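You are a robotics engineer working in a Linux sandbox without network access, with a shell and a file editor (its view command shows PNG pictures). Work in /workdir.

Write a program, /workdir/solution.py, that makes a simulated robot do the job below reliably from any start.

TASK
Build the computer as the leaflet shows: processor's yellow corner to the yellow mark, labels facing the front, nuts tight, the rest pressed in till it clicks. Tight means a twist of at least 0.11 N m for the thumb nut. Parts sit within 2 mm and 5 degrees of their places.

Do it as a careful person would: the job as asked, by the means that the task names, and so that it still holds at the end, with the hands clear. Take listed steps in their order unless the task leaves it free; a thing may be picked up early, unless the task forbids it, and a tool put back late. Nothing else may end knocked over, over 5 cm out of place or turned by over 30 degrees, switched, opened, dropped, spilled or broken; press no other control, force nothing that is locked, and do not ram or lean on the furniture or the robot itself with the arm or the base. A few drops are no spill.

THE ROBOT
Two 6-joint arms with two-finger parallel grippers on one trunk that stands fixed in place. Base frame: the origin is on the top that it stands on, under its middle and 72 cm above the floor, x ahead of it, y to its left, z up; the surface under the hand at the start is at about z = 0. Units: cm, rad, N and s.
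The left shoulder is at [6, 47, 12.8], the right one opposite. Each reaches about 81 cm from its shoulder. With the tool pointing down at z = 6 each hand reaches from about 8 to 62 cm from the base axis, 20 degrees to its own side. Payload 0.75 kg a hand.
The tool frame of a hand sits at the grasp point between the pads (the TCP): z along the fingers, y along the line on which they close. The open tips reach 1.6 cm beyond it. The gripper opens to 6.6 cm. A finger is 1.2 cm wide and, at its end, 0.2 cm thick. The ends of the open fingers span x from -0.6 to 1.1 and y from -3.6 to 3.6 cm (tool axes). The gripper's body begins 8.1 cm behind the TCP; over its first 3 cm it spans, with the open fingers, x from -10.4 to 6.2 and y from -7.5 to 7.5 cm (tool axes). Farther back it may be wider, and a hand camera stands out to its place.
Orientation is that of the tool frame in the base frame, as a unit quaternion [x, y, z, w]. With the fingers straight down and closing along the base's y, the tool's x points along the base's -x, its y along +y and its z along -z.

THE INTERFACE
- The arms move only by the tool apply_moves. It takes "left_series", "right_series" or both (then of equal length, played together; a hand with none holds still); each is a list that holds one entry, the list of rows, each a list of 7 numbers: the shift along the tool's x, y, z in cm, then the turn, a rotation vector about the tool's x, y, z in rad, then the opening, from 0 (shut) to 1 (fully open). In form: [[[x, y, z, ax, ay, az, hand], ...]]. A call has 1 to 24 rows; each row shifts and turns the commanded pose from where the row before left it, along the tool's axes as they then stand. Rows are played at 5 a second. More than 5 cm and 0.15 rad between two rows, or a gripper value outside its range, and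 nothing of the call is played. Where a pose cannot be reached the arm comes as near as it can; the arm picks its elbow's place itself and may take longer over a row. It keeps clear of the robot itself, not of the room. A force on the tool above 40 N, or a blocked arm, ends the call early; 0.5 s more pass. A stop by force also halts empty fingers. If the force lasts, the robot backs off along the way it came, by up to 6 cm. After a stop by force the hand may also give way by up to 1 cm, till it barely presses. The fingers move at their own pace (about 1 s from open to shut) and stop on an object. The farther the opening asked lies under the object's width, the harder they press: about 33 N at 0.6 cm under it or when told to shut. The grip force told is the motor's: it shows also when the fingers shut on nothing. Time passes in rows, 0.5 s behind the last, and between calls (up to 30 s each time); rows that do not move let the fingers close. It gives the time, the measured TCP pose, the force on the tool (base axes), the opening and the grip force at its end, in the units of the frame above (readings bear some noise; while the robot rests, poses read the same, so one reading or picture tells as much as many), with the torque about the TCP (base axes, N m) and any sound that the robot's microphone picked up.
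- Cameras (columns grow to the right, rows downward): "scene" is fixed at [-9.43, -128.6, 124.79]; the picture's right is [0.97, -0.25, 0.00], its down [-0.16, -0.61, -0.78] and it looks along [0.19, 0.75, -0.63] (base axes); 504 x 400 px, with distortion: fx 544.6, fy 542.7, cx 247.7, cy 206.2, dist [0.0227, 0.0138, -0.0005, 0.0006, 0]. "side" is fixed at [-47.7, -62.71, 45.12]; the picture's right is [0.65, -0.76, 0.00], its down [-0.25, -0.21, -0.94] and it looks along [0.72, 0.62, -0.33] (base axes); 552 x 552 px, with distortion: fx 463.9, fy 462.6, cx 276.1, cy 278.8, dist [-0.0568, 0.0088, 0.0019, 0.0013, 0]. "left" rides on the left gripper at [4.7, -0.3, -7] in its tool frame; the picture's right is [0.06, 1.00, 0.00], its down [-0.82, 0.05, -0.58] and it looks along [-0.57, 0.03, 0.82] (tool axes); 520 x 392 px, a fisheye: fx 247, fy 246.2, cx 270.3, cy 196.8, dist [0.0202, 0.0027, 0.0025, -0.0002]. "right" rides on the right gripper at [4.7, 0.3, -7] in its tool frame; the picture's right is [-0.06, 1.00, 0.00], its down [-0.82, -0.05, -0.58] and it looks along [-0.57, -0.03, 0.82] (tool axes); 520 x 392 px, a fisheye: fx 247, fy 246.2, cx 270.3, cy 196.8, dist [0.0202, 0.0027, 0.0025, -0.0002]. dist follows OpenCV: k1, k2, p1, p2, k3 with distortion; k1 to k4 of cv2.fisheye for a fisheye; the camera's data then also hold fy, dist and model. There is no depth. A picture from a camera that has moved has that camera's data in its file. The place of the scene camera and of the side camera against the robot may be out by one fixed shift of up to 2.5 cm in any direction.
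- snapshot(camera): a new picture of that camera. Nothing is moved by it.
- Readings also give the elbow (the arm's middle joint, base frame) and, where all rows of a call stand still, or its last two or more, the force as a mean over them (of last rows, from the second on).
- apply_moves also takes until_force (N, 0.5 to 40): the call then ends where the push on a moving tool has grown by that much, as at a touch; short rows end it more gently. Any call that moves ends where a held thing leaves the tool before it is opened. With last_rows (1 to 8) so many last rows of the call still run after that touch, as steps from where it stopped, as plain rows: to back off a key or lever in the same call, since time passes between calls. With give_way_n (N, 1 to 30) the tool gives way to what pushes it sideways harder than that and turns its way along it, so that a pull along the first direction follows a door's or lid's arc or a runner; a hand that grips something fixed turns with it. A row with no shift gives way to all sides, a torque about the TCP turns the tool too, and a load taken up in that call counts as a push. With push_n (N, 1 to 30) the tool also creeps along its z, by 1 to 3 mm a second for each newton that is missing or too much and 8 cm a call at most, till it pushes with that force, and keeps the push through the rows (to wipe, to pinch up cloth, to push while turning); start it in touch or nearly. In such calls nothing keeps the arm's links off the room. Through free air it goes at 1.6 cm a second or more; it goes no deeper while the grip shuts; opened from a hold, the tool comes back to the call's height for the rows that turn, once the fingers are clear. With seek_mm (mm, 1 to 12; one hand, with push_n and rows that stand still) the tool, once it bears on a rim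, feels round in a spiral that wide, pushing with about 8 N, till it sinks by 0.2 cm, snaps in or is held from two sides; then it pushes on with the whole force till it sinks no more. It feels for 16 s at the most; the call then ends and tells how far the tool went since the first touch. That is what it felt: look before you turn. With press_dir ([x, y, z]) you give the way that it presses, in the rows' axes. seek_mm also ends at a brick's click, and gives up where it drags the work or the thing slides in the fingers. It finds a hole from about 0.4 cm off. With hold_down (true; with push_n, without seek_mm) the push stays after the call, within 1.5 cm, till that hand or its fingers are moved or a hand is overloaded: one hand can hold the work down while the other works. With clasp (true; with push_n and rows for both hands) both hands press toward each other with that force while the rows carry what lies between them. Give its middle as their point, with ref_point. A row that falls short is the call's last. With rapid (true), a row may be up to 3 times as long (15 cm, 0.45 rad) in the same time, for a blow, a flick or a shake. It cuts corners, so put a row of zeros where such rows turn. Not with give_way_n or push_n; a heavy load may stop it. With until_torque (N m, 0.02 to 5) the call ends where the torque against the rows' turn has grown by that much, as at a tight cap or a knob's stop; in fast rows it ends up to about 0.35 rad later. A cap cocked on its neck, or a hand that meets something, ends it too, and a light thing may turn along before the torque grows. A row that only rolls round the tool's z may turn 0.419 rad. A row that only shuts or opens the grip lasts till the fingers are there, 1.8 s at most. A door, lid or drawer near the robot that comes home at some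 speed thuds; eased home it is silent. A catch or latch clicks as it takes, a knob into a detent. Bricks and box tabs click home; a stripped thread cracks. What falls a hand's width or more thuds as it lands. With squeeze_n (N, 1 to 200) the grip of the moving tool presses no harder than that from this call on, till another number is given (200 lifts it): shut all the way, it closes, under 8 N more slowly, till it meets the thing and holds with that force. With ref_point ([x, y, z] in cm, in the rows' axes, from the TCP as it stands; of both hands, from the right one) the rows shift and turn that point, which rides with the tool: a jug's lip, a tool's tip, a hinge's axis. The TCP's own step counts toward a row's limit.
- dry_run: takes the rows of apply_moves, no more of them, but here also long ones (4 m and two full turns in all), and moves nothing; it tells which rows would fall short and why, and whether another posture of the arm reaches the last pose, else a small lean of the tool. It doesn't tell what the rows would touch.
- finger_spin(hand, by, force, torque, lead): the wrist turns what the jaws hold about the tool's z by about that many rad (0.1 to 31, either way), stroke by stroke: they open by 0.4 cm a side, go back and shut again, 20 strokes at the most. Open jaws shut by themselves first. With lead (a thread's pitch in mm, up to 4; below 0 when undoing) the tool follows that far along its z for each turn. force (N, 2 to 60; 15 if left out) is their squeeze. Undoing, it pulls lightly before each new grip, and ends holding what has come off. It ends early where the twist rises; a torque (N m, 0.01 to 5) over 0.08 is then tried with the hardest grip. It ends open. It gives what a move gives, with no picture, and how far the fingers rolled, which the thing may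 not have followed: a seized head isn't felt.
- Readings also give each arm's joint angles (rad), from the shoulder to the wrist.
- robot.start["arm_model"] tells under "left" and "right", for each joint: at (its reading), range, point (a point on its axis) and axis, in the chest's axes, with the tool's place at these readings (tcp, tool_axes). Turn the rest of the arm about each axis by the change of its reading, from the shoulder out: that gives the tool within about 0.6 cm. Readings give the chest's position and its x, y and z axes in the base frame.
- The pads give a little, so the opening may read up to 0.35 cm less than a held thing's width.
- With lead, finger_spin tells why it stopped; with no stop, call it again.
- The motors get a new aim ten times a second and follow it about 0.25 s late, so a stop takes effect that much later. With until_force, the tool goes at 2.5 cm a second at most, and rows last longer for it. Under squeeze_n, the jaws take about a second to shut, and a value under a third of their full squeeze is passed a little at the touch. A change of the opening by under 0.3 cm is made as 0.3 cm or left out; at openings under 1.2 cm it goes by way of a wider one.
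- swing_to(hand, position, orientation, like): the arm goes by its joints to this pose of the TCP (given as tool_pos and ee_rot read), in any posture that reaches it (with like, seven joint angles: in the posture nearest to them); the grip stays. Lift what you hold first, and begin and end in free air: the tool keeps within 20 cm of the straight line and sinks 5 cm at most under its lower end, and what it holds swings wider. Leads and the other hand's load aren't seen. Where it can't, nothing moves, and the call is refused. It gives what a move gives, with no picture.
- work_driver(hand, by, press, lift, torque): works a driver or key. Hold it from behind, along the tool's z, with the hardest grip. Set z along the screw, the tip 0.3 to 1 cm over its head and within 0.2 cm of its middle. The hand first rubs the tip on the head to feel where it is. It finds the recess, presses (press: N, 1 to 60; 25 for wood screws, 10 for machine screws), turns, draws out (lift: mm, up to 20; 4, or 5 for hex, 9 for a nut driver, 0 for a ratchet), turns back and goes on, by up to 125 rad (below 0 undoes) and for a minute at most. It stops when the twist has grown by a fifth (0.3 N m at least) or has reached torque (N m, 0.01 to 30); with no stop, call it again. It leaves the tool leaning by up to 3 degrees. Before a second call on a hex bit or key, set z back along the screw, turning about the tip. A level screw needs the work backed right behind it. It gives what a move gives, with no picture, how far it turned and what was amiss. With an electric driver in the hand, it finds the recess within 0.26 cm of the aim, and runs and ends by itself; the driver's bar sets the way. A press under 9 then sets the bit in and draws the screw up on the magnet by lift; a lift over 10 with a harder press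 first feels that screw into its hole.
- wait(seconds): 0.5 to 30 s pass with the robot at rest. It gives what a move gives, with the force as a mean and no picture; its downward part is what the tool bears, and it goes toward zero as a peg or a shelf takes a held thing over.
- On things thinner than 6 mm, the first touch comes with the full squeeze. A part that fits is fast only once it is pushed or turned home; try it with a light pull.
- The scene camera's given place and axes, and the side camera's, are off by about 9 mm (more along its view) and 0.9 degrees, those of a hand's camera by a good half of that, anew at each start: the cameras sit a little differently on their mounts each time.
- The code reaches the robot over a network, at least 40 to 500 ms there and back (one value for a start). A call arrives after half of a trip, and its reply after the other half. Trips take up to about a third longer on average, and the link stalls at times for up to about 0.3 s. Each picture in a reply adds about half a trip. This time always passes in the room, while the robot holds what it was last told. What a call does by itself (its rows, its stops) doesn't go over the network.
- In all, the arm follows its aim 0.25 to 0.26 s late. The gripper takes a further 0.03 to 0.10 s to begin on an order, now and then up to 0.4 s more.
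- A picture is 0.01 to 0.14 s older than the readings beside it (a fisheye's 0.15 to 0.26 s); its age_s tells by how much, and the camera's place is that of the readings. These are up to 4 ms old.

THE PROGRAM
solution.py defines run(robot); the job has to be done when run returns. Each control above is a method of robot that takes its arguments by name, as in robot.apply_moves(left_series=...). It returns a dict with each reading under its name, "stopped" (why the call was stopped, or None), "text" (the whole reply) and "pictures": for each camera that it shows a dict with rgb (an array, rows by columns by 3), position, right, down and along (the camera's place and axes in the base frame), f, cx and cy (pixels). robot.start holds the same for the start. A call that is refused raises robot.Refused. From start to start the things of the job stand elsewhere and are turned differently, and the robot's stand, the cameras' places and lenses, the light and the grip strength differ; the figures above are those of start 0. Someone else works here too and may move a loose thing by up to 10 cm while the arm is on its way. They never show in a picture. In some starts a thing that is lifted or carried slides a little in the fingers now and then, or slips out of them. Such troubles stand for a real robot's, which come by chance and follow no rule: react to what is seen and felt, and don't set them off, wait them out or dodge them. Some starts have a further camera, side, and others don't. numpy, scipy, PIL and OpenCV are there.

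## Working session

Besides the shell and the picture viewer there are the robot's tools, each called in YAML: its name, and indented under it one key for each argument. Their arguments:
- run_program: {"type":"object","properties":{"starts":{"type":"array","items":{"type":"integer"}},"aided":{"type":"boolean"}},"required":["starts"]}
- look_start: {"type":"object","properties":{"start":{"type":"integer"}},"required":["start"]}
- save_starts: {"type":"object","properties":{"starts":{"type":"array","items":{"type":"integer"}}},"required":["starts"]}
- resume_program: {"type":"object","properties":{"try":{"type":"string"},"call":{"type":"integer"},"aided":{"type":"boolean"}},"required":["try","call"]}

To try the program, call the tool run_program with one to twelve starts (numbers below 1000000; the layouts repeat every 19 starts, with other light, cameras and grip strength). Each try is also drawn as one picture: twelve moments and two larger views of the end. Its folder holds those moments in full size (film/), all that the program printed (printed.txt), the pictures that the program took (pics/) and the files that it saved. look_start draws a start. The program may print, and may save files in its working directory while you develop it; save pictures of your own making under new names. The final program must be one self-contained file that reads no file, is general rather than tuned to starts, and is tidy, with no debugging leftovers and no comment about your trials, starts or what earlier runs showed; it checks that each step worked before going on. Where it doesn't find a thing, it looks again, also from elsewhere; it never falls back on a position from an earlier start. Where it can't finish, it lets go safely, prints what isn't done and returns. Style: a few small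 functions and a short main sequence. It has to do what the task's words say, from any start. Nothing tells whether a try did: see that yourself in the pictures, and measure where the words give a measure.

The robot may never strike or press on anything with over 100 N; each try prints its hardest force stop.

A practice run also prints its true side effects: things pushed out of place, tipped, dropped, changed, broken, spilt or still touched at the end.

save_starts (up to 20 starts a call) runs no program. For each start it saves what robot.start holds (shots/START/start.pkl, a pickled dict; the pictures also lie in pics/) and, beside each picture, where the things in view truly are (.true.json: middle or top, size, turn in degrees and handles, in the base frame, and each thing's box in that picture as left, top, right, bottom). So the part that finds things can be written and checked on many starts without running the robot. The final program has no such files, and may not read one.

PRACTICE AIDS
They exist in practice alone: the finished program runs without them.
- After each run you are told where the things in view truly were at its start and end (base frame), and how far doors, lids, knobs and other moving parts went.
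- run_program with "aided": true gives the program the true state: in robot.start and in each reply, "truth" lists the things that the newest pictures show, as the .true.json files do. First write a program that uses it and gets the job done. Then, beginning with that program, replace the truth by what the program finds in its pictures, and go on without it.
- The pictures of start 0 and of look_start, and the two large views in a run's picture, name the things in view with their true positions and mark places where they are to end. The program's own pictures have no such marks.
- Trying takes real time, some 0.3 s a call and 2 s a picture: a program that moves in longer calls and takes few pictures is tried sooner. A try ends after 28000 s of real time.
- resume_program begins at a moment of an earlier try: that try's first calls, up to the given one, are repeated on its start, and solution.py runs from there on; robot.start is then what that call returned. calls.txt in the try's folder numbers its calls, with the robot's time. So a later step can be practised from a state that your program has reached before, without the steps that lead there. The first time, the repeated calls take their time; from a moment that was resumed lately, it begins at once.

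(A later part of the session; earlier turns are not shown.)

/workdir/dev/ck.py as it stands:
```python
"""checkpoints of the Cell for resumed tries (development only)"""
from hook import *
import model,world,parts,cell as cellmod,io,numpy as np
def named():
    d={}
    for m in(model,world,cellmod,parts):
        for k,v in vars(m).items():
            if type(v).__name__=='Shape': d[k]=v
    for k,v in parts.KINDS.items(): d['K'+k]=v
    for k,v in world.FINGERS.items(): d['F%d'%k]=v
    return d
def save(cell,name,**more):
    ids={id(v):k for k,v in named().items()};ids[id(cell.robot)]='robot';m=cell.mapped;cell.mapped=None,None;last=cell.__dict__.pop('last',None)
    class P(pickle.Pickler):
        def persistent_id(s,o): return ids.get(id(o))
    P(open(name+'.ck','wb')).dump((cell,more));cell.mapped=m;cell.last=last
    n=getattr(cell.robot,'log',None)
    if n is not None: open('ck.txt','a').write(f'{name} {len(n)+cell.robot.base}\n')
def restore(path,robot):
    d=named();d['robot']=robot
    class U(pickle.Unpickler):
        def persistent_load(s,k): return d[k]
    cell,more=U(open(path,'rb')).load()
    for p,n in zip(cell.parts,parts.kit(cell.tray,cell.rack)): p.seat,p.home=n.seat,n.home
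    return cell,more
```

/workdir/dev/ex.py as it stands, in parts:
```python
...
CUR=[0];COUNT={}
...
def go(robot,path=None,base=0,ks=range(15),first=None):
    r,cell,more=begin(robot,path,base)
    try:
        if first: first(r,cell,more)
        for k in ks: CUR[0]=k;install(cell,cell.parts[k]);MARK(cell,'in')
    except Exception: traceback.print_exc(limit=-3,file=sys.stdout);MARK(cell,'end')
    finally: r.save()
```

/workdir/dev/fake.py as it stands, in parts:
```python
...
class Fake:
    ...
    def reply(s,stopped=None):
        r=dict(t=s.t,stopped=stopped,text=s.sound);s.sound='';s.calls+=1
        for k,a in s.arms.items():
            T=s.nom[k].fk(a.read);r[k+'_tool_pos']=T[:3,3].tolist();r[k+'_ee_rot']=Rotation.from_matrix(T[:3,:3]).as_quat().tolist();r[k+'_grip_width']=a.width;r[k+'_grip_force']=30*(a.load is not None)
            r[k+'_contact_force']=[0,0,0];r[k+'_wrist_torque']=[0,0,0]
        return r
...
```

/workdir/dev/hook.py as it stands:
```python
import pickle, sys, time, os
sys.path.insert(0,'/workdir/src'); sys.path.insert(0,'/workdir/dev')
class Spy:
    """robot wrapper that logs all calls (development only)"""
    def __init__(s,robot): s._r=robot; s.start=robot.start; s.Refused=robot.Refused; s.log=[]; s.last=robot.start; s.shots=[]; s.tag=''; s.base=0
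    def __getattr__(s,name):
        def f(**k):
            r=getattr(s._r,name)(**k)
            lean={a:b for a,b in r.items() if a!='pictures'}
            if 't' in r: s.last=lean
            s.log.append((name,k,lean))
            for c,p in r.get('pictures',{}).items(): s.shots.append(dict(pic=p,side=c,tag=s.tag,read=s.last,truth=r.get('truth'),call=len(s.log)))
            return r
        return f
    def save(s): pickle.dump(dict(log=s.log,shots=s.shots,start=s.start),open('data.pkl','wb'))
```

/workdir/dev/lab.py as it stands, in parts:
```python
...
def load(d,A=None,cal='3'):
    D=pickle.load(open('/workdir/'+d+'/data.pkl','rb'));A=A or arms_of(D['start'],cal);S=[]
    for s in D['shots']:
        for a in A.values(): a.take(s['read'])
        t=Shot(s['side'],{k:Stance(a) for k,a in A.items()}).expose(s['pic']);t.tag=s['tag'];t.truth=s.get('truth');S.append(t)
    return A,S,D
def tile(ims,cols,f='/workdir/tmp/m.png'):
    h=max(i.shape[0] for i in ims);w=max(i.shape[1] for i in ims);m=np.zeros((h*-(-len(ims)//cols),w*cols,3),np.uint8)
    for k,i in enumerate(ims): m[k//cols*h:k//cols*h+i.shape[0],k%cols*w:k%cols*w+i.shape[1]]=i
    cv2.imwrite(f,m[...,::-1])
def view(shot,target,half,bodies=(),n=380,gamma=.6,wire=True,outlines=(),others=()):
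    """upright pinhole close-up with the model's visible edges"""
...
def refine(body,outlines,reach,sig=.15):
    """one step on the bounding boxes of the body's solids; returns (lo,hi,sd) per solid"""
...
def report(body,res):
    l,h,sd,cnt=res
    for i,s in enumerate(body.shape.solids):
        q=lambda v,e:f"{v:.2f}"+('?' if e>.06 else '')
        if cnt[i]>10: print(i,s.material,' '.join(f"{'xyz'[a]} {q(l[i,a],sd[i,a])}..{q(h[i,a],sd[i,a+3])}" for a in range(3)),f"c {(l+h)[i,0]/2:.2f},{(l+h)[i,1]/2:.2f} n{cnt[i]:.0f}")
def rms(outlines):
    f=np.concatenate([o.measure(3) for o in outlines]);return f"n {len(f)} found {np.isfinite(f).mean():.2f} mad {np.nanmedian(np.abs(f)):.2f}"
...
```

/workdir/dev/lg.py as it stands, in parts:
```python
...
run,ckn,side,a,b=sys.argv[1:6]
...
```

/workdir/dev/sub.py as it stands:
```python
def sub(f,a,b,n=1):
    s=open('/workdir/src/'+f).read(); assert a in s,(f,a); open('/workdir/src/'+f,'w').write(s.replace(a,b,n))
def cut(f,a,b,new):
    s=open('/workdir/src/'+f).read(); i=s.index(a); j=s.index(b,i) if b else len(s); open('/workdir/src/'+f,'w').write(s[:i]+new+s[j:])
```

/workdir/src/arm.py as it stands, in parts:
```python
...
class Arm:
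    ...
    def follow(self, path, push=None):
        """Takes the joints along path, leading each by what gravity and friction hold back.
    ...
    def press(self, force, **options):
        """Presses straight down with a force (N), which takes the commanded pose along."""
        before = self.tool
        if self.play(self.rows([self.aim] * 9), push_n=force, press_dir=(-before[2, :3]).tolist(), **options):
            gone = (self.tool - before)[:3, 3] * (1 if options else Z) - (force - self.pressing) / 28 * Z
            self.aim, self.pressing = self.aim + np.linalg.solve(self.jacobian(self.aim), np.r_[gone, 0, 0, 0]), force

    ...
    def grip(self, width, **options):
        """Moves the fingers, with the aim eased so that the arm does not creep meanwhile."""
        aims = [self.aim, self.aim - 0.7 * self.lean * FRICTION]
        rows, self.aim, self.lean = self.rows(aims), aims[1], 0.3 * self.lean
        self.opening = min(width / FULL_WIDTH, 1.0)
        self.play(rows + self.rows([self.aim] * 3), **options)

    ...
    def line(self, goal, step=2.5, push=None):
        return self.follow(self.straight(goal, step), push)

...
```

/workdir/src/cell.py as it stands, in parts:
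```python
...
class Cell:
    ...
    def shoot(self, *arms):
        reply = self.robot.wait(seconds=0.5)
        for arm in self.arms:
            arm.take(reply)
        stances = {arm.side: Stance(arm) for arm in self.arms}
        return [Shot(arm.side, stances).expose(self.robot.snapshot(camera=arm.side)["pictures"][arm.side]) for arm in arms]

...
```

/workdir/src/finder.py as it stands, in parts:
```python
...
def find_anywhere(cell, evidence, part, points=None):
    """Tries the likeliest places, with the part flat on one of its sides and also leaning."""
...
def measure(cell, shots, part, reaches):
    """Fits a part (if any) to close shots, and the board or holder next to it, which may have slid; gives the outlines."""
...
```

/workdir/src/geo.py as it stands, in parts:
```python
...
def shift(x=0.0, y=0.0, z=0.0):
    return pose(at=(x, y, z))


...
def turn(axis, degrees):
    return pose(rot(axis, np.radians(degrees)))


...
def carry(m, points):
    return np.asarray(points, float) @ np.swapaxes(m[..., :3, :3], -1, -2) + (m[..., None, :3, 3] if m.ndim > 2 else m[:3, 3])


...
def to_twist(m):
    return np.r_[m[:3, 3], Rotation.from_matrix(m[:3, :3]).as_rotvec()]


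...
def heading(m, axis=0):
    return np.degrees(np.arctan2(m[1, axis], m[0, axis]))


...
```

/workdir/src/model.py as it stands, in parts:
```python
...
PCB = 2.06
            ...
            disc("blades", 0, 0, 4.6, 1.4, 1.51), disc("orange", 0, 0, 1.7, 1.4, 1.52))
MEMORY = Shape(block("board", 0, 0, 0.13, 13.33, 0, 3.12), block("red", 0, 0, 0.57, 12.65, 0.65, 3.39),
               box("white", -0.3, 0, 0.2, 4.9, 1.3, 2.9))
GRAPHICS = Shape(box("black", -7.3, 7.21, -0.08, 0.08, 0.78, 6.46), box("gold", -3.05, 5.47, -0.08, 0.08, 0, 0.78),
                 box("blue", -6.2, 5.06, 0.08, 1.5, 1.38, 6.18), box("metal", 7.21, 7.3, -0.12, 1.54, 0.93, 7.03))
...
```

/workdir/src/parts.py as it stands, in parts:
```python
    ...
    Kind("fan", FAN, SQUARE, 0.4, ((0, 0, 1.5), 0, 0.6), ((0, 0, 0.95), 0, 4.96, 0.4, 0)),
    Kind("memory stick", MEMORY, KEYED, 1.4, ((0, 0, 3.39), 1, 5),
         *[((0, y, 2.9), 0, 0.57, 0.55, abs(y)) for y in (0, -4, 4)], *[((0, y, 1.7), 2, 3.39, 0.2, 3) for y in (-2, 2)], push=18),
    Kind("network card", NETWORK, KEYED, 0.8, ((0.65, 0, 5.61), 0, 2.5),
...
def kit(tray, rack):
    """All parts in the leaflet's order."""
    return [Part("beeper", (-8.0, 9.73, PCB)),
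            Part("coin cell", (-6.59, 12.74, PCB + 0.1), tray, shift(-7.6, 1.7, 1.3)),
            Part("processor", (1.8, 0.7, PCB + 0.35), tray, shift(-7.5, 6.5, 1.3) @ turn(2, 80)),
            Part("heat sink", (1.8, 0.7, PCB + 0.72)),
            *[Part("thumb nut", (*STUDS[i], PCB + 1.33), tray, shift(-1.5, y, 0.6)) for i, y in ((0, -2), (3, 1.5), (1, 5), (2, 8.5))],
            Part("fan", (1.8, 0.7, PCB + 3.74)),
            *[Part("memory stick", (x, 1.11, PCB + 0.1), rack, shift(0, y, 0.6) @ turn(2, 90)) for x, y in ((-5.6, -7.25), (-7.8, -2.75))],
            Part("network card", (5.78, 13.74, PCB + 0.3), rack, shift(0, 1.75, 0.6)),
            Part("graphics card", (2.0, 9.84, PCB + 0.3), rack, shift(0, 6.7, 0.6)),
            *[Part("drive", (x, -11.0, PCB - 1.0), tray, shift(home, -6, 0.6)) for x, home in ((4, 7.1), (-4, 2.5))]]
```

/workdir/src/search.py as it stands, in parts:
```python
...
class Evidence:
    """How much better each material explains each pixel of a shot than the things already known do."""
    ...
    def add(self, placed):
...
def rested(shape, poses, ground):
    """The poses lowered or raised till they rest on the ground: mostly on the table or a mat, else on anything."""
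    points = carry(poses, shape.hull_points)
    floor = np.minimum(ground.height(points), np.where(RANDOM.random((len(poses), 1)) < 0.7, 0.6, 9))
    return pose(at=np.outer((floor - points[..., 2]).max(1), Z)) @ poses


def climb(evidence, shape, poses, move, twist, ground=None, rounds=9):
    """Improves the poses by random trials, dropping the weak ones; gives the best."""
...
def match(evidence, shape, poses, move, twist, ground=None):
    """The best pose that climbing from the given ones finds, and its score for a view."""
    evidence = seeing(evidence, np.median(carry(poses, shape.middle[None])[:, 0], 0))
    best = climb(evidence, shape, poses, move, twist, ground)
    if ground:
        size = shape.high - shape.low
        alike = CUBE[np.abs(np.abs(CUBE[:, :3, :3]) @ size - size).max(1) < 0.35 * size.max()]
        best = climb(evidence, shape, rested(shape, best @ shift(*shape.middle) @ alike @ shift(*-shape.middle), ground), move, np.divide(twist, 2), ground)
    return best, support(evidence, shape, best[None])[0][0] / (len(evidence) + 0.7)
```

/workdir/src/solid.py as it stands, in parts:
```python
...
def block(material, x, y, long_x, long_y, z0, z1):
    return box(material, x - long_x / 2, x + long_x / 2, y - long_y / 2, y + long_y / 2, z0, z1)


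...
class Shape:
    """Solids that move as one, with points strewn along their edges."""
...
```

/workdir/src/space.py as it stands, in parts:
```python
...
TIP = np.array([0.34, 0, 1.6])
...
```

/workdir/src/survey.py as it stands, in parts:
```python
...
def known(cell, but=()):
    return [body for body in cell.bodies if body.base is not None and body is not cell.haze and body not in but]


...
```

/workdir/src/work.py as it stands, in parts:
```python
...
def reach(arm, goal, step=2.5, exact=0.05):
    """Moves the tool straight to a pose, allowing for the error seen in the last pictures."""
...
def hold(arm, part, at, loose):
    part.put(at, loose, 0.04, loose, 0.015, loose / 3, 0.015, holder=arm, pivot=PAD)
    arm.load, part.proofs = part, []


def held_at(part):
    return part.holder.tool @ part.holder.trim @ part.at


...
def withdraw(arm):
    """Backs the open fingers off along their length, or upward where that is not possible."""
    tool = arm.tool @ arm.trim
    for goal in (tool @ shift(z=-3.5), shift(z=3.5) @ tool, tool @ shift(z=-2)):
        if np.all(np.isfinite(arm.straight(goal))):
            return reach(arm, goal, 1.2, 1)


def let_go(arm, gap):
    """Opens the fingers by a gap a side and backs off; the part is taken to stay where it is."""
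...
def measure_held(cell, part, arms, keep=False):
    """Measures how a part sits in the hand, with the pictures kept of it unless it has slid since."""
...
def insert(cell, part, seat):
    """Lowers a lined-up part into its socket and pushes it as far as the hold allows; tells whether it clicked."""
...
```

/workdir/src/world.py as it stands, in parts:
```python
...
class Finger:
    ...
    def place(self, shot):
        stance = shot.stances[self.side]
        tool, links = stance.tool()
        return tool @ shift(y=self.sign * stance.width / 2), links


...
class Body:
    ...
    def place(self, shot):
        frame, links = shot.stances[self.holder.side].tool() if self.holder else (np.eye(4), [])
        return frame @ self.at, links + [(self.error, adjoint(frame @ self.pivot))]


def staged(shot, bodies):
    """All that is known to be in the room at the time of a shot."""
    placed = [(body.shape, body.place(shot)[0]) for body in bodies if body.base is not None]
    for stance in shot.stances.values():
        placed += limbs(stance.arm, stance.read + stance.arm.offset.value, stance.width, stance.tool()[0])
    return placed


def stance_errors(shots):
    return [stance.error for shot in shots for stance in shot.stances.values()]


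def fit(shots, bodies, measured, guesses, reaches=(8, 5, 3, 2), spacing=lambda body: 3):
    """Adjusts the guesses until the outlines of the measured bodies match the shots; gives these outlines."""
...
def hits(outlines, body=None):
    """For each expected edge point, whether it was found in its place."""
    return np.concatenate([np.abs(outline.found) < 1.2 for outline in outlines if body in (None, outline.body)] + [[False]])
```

View /workdir/tmp/m.png

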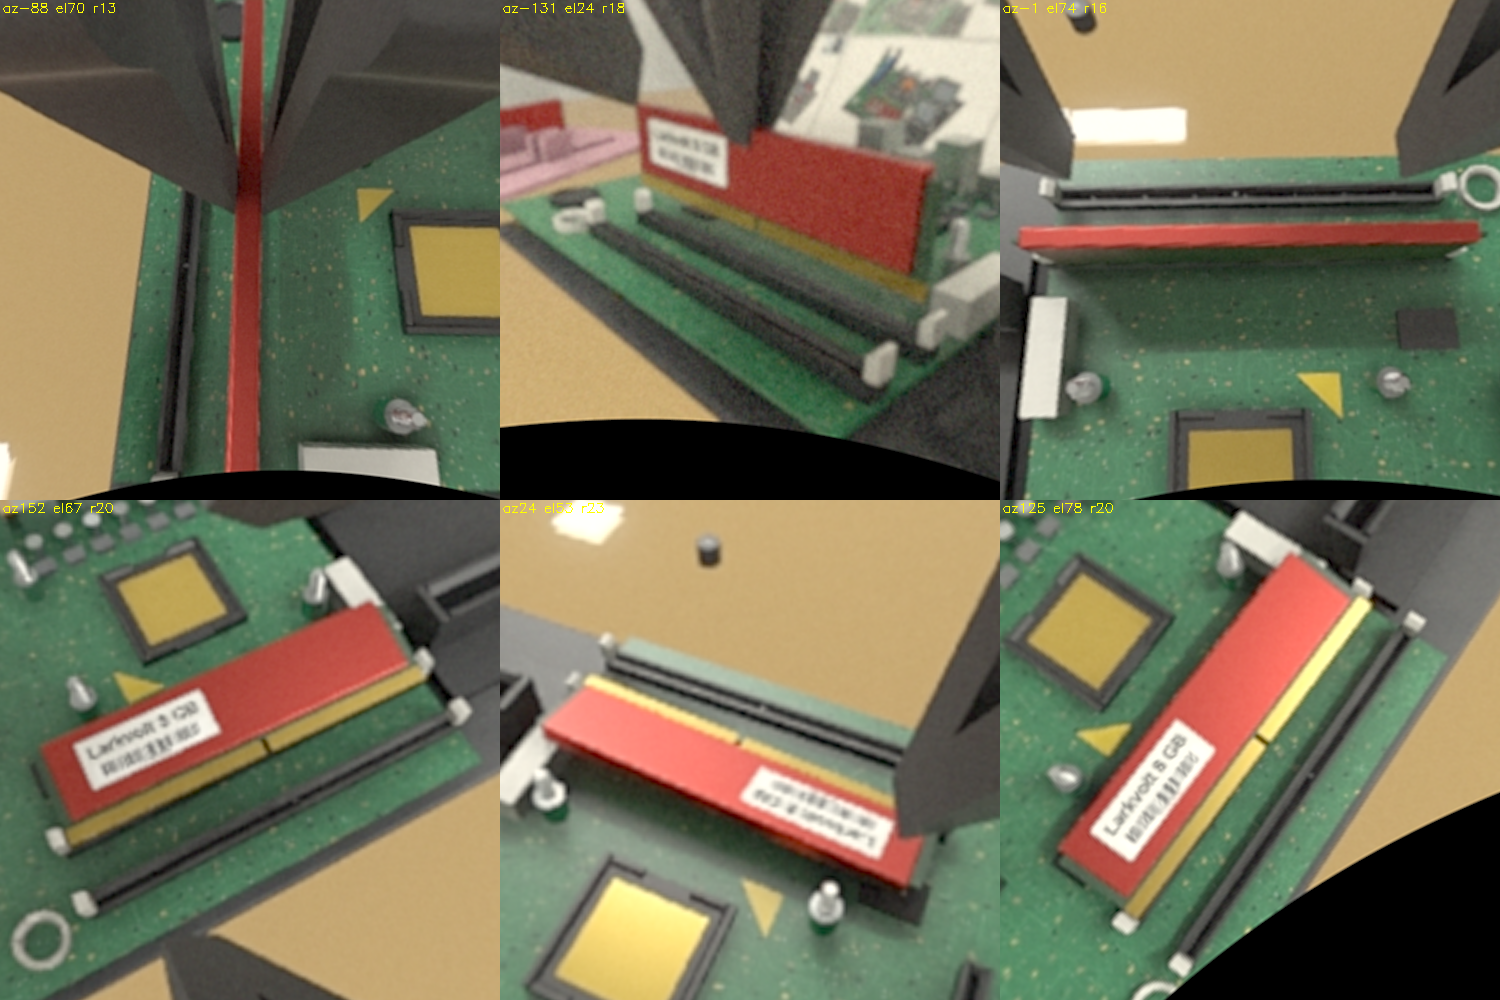

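```bash
cd /workdir/dev; cat > g11.py <<'E'
from lab import *
import lab
from work import *
import ck
np.set_printoptions(linewidth=250,suppress=True,precision=2)
cell,more=ck.restore('/workdir/runs/033_start14/let9.ck',None);A={a.side:a for a in cell.arms};_,S,D=load('runs/033_start14',A)
calls=[s['call'] for s in D['shots']];G=lambda *c:[S[calls.index(x)] for x in c]
p=cell.parts[9];p.shape=Shape(block("board",0,0,.13,13.33,.55,3.12),block("gold",0,0,.14,13.2,0,.55),block("red",0,0,.57,12.65,.65,3.39),box("white",-.3,0,1.7,5.9,1.2,2.8))
shots=G(153,156,468,471,474,477)
ev=[Evidence(s,staged(s,known(cell,[p]))) for s in shots]
t=time.time();m,at=find_anywhere(cell,ev,p,[np.array([29.5,5.1,3.2])]);print(m,at[:3],time.time()-t)
p.put(at,.5,.1,pivot=carry(at,p.shape.middle))
for r in(5,4,3,3,2,2):
    o=fit(shots,known(cell),[p,cell.board],[p.error]+stance_errors(shots),(r,));res=lab.refine(p,o,r)
report(p,res);print(rms([x for x in o if x.body is p]),carry(inv(cell.board.at),p.at[:3,3]))
tile([view(s,carry(p.at,p.shape.middle),7.5,[p,cell.board],500) for s in shots[:3]],3)
E
python g11.py
```

```text
1201.1770927935606 [[-0.2  -0.02  0.98 27.5 ]
 [ 0.04 -1.   -0.01  5.37]
 [ 0.98  0.03  0.2   2.95]] 1.1872766017913818
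0 board x -0.03?..0.15? y -6.71?..6.81? z 0.56?..3.11? c 0.06,0.05 n36
1 gold x 0.02?..0.13 y -6.74?..6.69? z 0.01..0.53 c 0.08,-0.03 n462
2 red x -0.27?..0.15 y -6.30..6.32 z 0.55..3.44 c -0.06,0.01 n393
n 1096 found 0.82 mad 0.09 [-5.98  1.11  2.85]
```

View /workdir/tmp/m.png

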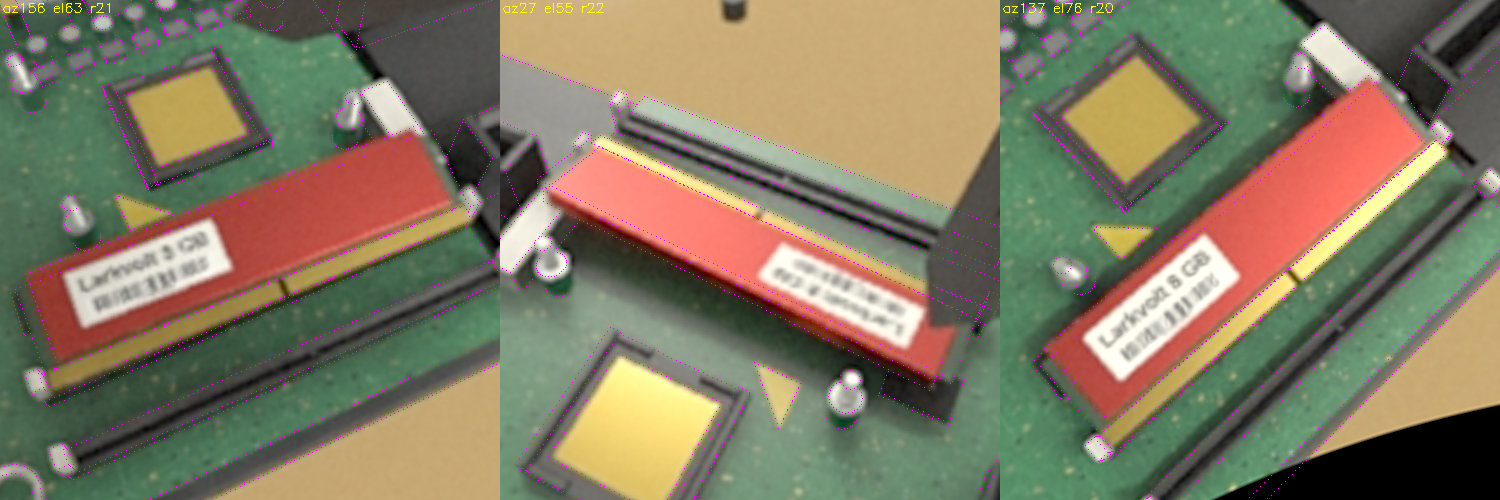

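```bash
cd /workdir/dev; python - <<'E'
from sub import *
sub('search.py',"""        best = climb(evidence, shape, rested(shape, best @ shift(*shape.middle) @ alike @ shift(*-shape.middle), ground), move, np.divide(twist, 2), ground)
""","""        flips = best @ shift(*shape.middle) @ alike @ shift(*-shape.middle)
        best = climb(evidence, shape, np.concatenate([flips, rested(shape, flips, ground)]), move / 2, np.add(twist, 0.1) / 2)
""")
E
sed -i 's/box("white",-.3,0,1.7,5.9,1.2,2.8)/box("white",-.3,0,1.3,5.65,1.15,2.75)/; s/12.65,.65,3.39/12.62,.55,3.41/' g11.py
cat >> g11.py <<'E'
# slots seen from close by
from lab import best
t=carry(cell.board.at,(-7.8,1.1,PCB+.5));ims=[]
for y in(-5.3,.9,7.6):
    t=carry(cell.board.at,(-7.8,y,PCB+.5))
    for s in best([s for s in S],t,2,90,21,known(cell)):
        fit([s],known(cell),[cell.board],stance_errors([s]),(4,3));ims.append(view(s,t,1.5,[cell.board],260))
tile(ims,6)
E
python g11.py
```

```text
995.7758295498596 [[ 0.18  0.02  0.98 27.51]
 [-0.05  1.   -0.02  5.39]
 [-0.98 -0.04  0.18  2.92]] 0.9339234828948975
0 board x -0.09?..-0.04? y -6.76?..6.73? z 0.51?..3.13 c -0.06,-0.02 n37
1 gold x -0.16..-0.06? y -6.67?..6.72? z -0.00..0.52 c -0.11,0.03 n467
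2 red x -0.17..0.21? y -6.32..6.32 z 0.54..3.43 c 0.02,-0.00 n391
3 white x -0.39..0.00? y 1.42?..5.31 z 1.30..2.95 c -0.20,3.36 n148
n 1266 found 0.83 mad 0.08 [-5.96  1.09  2.82]
```

View /workdir/tmp/m.png

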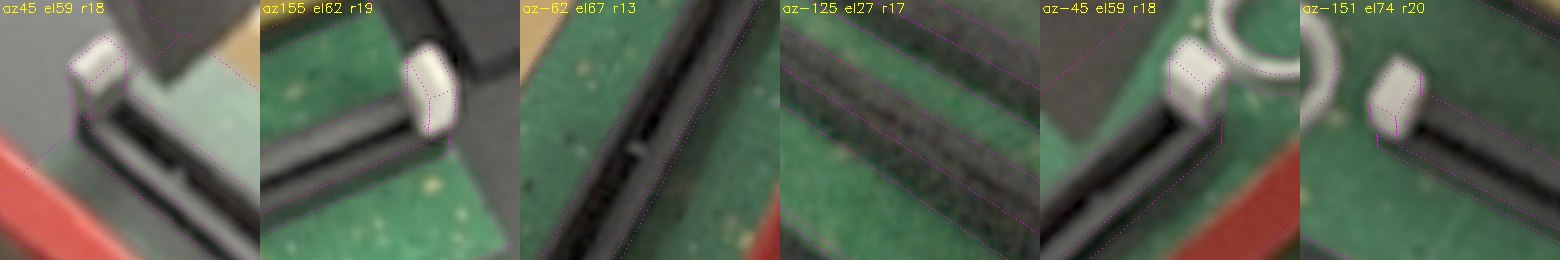

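```bash
cd /workdir/dev; python - <<'E'
from sub import *
cut('model.py','MEMORY = Shape','GRAPHICS = ','''MEMORY = Shape(block("board", 0, 0, 0.13, 13.36, 0.52, 3.13), block("gold", 0, 0, 0.14, 13.36, 0, 0.52),
               block("red", 0, 0, 0.57, 12.64, 0.55, 3.42), box("white", -0.3, 0, 1.42, 5.32, 1.27, 2.92))
''')
sub('parts.py',"((0, 0, 3.39), 1, 5)","((0, 0, 3.42), 1, 5)")
sub('parts.py',"2, 3.39, 0.2, 3)","2, 3.42, 0.2, 3)")
sub('parts.py',"(x, 1.11, PCB + 0.1)","(x, 1.11, PCB + 0.12)")
E
cat > g12.py <<'E'
from lab import *
from work import *
import ck
np.set_printoptions(linewidth=250,suppress=True,precision=2)
cell,more=ck.restore('/workdir/runs/033_start14/over9.ck',None);A={a.side:a for a in cell.arms};p=cell.parts[9]
shots=more['last'][0];hold(p.holder,p,p.at,.2);o=measure(cell,shots,p,(7,4,3,2));print(hits(o,p).mean(),carry(inv(p.at),TIP),to_twist(inv(cell.board.at@p.seat)@p.place(shots[-1])[0]))
_,S,D=load('runs/033_start14',A)
calls=[s['call'] for s in D['shots']];G=lambda *c:[S[calls.index(x)] for x in c]
shots=G(141);p.put(cell.board.at@p.seat@shift(z=.45),.3,.1);o=measure(cell,shots,p,(12,7,4,3,2));print(hits(o,p).mean(),to_twist(inv(cell.board.at@p.seat)@p.at))
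tile([view(shots[0],carry(p.at,(0,y,1.5)),2.5,[p,cell.board],380) for y in(-6,0,6)],3)
E
python g12.py; python lg.py 033_start14 over9 left 124 150
```

```text
0.8061420345489443 [-0.   -0.01  2.93] [-0.01  0.06  1.58  0.01 -0.   -0.01]
0.5431472081218274 [ 0.09  0.03  0.36 -0.01  0.09 -0.  ]
125 apply 2 [27.86  5.44  6.69] 0.48 [  8. -14.  -1.]  
129 apply 3 [27.91  5.38  6.04] 0.48 [-3.  4.  4.]  
130 apply 8 [27.98  5.38  5.75] 0.48 [ 2. -2. 10.]  
131 apply 8 [28.05  5.39  5.62] 0.48 [-1.  2. 15.]  
132 apply 8 [28.18  5.4   5.53] 0.48 [-2.  5. 19.]  
133 apply 2 [28.17  5.41  5.54] 0.48 [-4.  8. 10.]  
134 apply 3 [28.2   5.27  5.54] 2.19 [-2.  4.  1.]  
135 apply 4 [28.18  5.06  8.75] 2.19 [-0. -1. -7.]  
137 apply 24 [27.7   5.54  9.31] 2.19 [  6. -12.  -1.]  
138 apply 18 [27.86  5.16  9.58] 2.19 [ 3. -6. -3.]  
139 apply 3 [27.83  5.13  9.6 ] 6.54 [ 3. -3. -1.]  
142 apply 3 [27.8   5.15  9.64] 5.04 [-3.  5. -4.]  
143 apply 5 [27.96  5.37  6.54] 5.04 [ 1. -0.  4.]  
144 apply 2 [28.14  5.32  6.15] 5.04 [ 4. -8. 10.]  
145 apply 8 [28.23  5.33  6.15] 5.04 [ 6. -9. 11.]  
146 apply 8 [28.87  5.38  5.88] 5.04 [ 6. -4. 13.]  
147 apply 8 [28.41  5.33  3.7 ] 5.04 [ 2. -2.  7.]  
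148 apply 2 [28.3   5.47  3.76] 5.04 [-3.  7.  1.]  
149 apply 4 [28.29  5.25  7.59] 5.04 [ 1. -1. -8.]  
150 apply 3 [28.31  5.18  7.71] 6.6 [-1.  1. -4.]  
```

View /workdir/tmp/m.png

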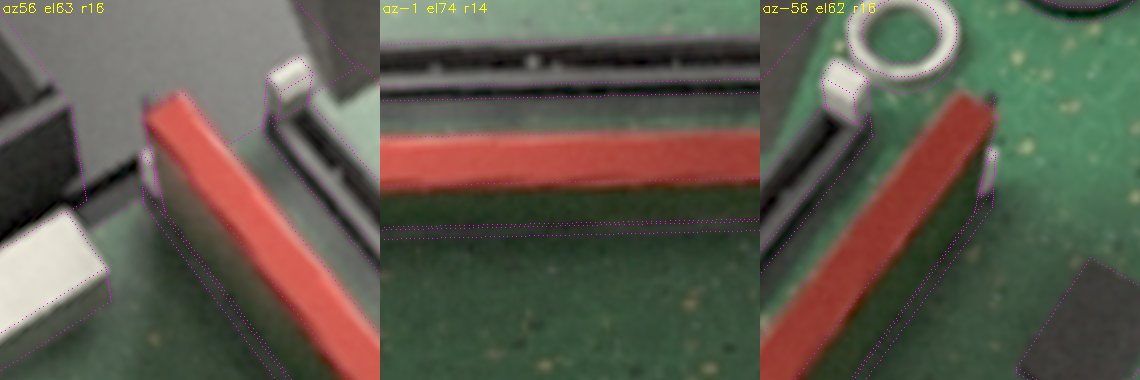

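```bash
cd /workdir; cat > solution.py <<'E'
import sys; sys.path.insert(0,'/workdir/dev')
from ex import *
def first(r,cell,more):
    CUR[0]=9;p=cell.parts[9];L,R=cell.arms;goal=lambda:cell.board.at@p.seat
    def look(tag):
        at=held_at(p) if p.holder else p.at;st=dict(vars(p));p.put(at,.3,.05,pivot=carry(at,p.shape.middle))
        o=measure(cell,cell.shoot(L,R),p,(8,5,3,2));m=inv(goal())@p.at
        print(tag,hits(o,p).mean().round(2),'ends',carry(m,[(0,-6.6,0),(0,6.6,0)]).ravel()-(0,-6.6,0,0,6.6,0),'lean',np.degrees(m[0,2]).round(1),'tip',carry(inv(goal())@L.tool@L.trim,TIP),L.clicked,L.reply['left_contact_force'])
        if st['holder']: vars(p).update(st)
    hold(L,p,p.at,.3);measure_held(cell,p,cell.arms,True);over=shift(z=1.7)@goal()@inv(p.at)
    reach(L,over,1.);look('over')
    L.line(shift(z=.3)@goal()@inv(L.trim@p.at),.5,0*Z);look('entered')
    L.press(4);look('4N');L.follow([L.joints],0*Z)
    tool=L.tool@L.trim;let_go(L,.6);look('free')
    for y in(5.2,-5.2):
        aim=goal()@shift(y=y,z=1.5)@turn(2,heading(tool)+180-heading(goal()))@DOWN@shift(*-TIP)
        reach(L,shift(z=2.5)@aim,1.,.1);reach(L,aim,1.,.07);L.grip(0);look('gripped')
        for f in(6,10,14,18,22):
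            if not L.clicked: L.press(f);look(f'{f}N')
        L.follow([L.joints],0*Z);L.grip(1.8);withdraw(L);look('free')
def run(robot): go(robot,'033_start14/over9',128,[],first)
E
```

```text
(no output)
```

resume_program:
  try: "033_start14"
  call: 128

```text
start 14: the program ran to its end; ended at 407 s after 88 calls; force stops 0; side effects: none; picture: runs/034_start14/film.png
truly, at the start (base frame, cm): processor middle [23.1, -21.8, 1.5], turned -1.0 degrees; heat sink middle [53.3, -38.7, 1.7], turned 47.0 degrees; thumb nut middle [28.7, -17.2, 1.5], turned 155.0 degrees; thumb nut middle [29.3, -22.3, 2.6], turned -81.0 degrees; thumb nut middle [29.8, -25.8, 2.6], turned -81.0 degrees; thumb nut middle [30.4, -29.2, 2.6], turned -81.0 degrees; cooling fan middle [25.5, -36.6, 1.4], turned -22.0 degrees; memory stick middle [30.1, 35.5, 2.3], turned 25.0 degrees; memory stick middle [32.0, 31.4, 2.3], turned 25.0 degrees; graphics card middle [25.9, 44.7, 4.1], turned -65.0 degrees; network card middle [28.5, 40.5, 3.7], turned -65.0 degrees; disk drive middle [34.9, -32.6, 5.6], turned -81.0 degrees; disk drive middle [39.5, -31.8, 5.6], turned -81.0 degrees; coin cell middle [23.8, -26.5, 1.5], turned -81.0 degrees; beeper middle [16.3, -2.4, 0.6], turned 178.0 degrees; mainboard frame middle [33.8, 4.0, 2.5], turned -90.0 degrees
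truly, at the end (base frame, cm): processor middle [23.1, -21.8, 1.5], turned -1.0 degrees; heat sink middle [53.3, -38.7, 1.7], turned 47.0 degrees; thumb nut middle [28.7, -17.2, 1.5], turned 155.0 degrees; thumb nut middle [29.3, -22.3, 2.6], turned -81.0 degrees; thumb nut middle [29.8, -25.8, 2.6], turned -81.0 degrees; thumb nut middle [30.4, -29.2, 2.6], turned -81.0 degrees; cooling fan middle [25.5, -36.6, 1.4], turned -22.0 degrees; memory stick middle [30.1, 35.5, 2.3], turned 25.0 degrees; memory stick middle [28.2, 5.1, 4.0], turned -90.0 degrees; graphics card middle [25.9, 44.7, 4.1], turned -65.0 degrees; network card middle [28.5, 40.4, 3.7], turned -65.0 degrees; disk drive middle [34.9, -32.6, 5.6], turned -81.0 degrees; disk drive middle [39.5, -31.8, 5.6], turned -81.0 degrees; coin cell middle [23.8, -26.5, 1.5], turned -81.0 degrees; beeper middle [16.3, -2.4, 0.6], turned 178.0 degrees; mainboard frame middle [33.8, 4.0, 2.5], turned -90.0 degrees
replay off [array([ 0.,  0., -0., -0.,  0.,  0.]), array([-0., -0.,  0., -0., -0.,  0.])]
    held 288 366 [-0.   -0.04  2.93] [0.15 0.34 0.09]
over 0.73 ends [ 0.2  -0.06  1.69  0.2  -0.06  1.69] lean -1.9 tip [ 0.1  -0.12  4.68] False [-4.2, 7.5, -0.3]
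entered 0.71 ends [0.36 0.06 0.77 0.3  0.06 0.53] lean -1.8 tip [ 0.24 -0.05  3.56] False [1.9, -3.2, 8.4]
4N 0.56 ends [0.36 0.08 0.76 0.31 0.08 0.5 ] lean -1.9 tip [ 0.23 -0.03  3.54] False [1.2, -2.1, 8.5]
free 0.66 ends [ 0.34  0.    0.78  0.3  -0.    0.53] lean -3.3 tip [-0.05  0.02  7.34] False [1.2, -2.6, -5.9]
gripped 0.57 ends [0.5  0.07 0.7  0.34 0.06 0.52] lean -5.6 tip [0.09 5.23 1.53] False [1.8, -1.4, 0.0]
6N 0.56 ends [ 0.61 -0.04  0.58  0.51 -0.04  0.39] lean -7.0 tip [0.15 5.17 1.31] False [-0.4, 1.4, 9.7]
10N 0.55 ends [0.63 0.03 0.58 0.51 0.02 0.34] lean -7.2 tip [0.14 5.23 1.29] False [-0.6, 0.9, 13.2]
14N 0.57 ends [0.61 0.02 0.58 0.47 0.02 0.33] lean -6.9 tip [0.12 5.23 1.27] False [-0.2, 2.5, 15.7]
18N 0.55 ends [0.63 0.03 0.58 0.46 0.03 0.33] lean -6.8 tip [0.12 5.24 1.25] False [-3.2, 7.5, 20.7]
22N 0.58 ends [0.61 0.02 0.57 0.42 0.02 0.29] lean -6.5 tip [0.09 5.22 1.22] False [-3.9, 7.6, 23.8]
free 0.73 ends [ 0.33 -0.01  0.66  0.18 -0.02  0.08] lean -3.5 tip [-0.01  4.83  3.76] False [1.2, -2.8, -7.3]
gripped 0.61 ends [ 0.12 -0.07  0.68  0.02 -0.09  0.12] lean -0.7 tip [ 0.09 -5.22  1.31] False [-2.1, 3.3, -0.4]
6N 0.61 ends [ 0.11 -0.06  0.69 -0.   -0.08  0.11] lean -0.0 tip [ 0.09 -5.25  1.25] False [1.1, -0.8, 8.3]
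10N 0.67 ends [ 0.04 -0.05  0.5   0.   -0.06  0.16] lean 0.2 tip [ 0.05 -5.27  1.07] False [-0.2, -0.6, 13.1]
14N 0.67 ends [ 0.11 -0.05  0.29  0.05 -0.05  0.13] lean -0.9 tip [ 0.05 -5.29  0.87] True [-1.1, 5.3, 16.0]
free 0.71 ends [ 0.01 -0.09  0.28 -0.05 -0.1   0.15] lean 0.7 tip [-0.03 -5.31  2.62] True [0.2, -0.9, -6.2]
```

```bash
cd /workdir; ls; ls dev src; wc -l src/*.py
```

```text
dev
exp.py
mont.py
pics
runs
shots
solution.py
src
start0
summ.py
tmp
dev:
__pycache__
an.py
base0.py
c1.py
c2.py
cal3.pkl
cam0.py
ck.py
cm.py
collect.py
ex.py
fake.py
fitk.py
fr.py
fr2.py
fr3.py
fr4.py
g1.py
g10.py
g11.py
g12.py
g2.py
g3.py
g4.py
g5.py
g6.py
g7.py
g8.py
g9.py
hook.py
kin0.py
lab.py
lg.py
lj.py
o2.py
ortho.py
sfm.py
st.py
sub.py
t1.py
t2.py
t3.py
t4.py
t5.py
t6.py
t7.py
t8.py
t9.py
texts.py
v1.py
v2.py
v3.py
v5.py
v6.py
v7.py
v8.py

src:
__pycache__
arm.py
cell.py
finder.py
geo.py
model.py
parts.py
plan.py
search.py
solid.py
space.py
survey.py
vision.py
work.py
world.py
   194 src/arm.py
   157 src/cell.py
   234 src/finder.py
    86 src/geo.py
    53 src/model.py
    72 src/parts.py
   127 src/plan.py
   126 src/search.py
   119 src/solid.py
    57 src/space.py
    85 src/survey.py
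   154 src/vision.py
   380 src/work.py
    93 src/world.py
  1937 total
```

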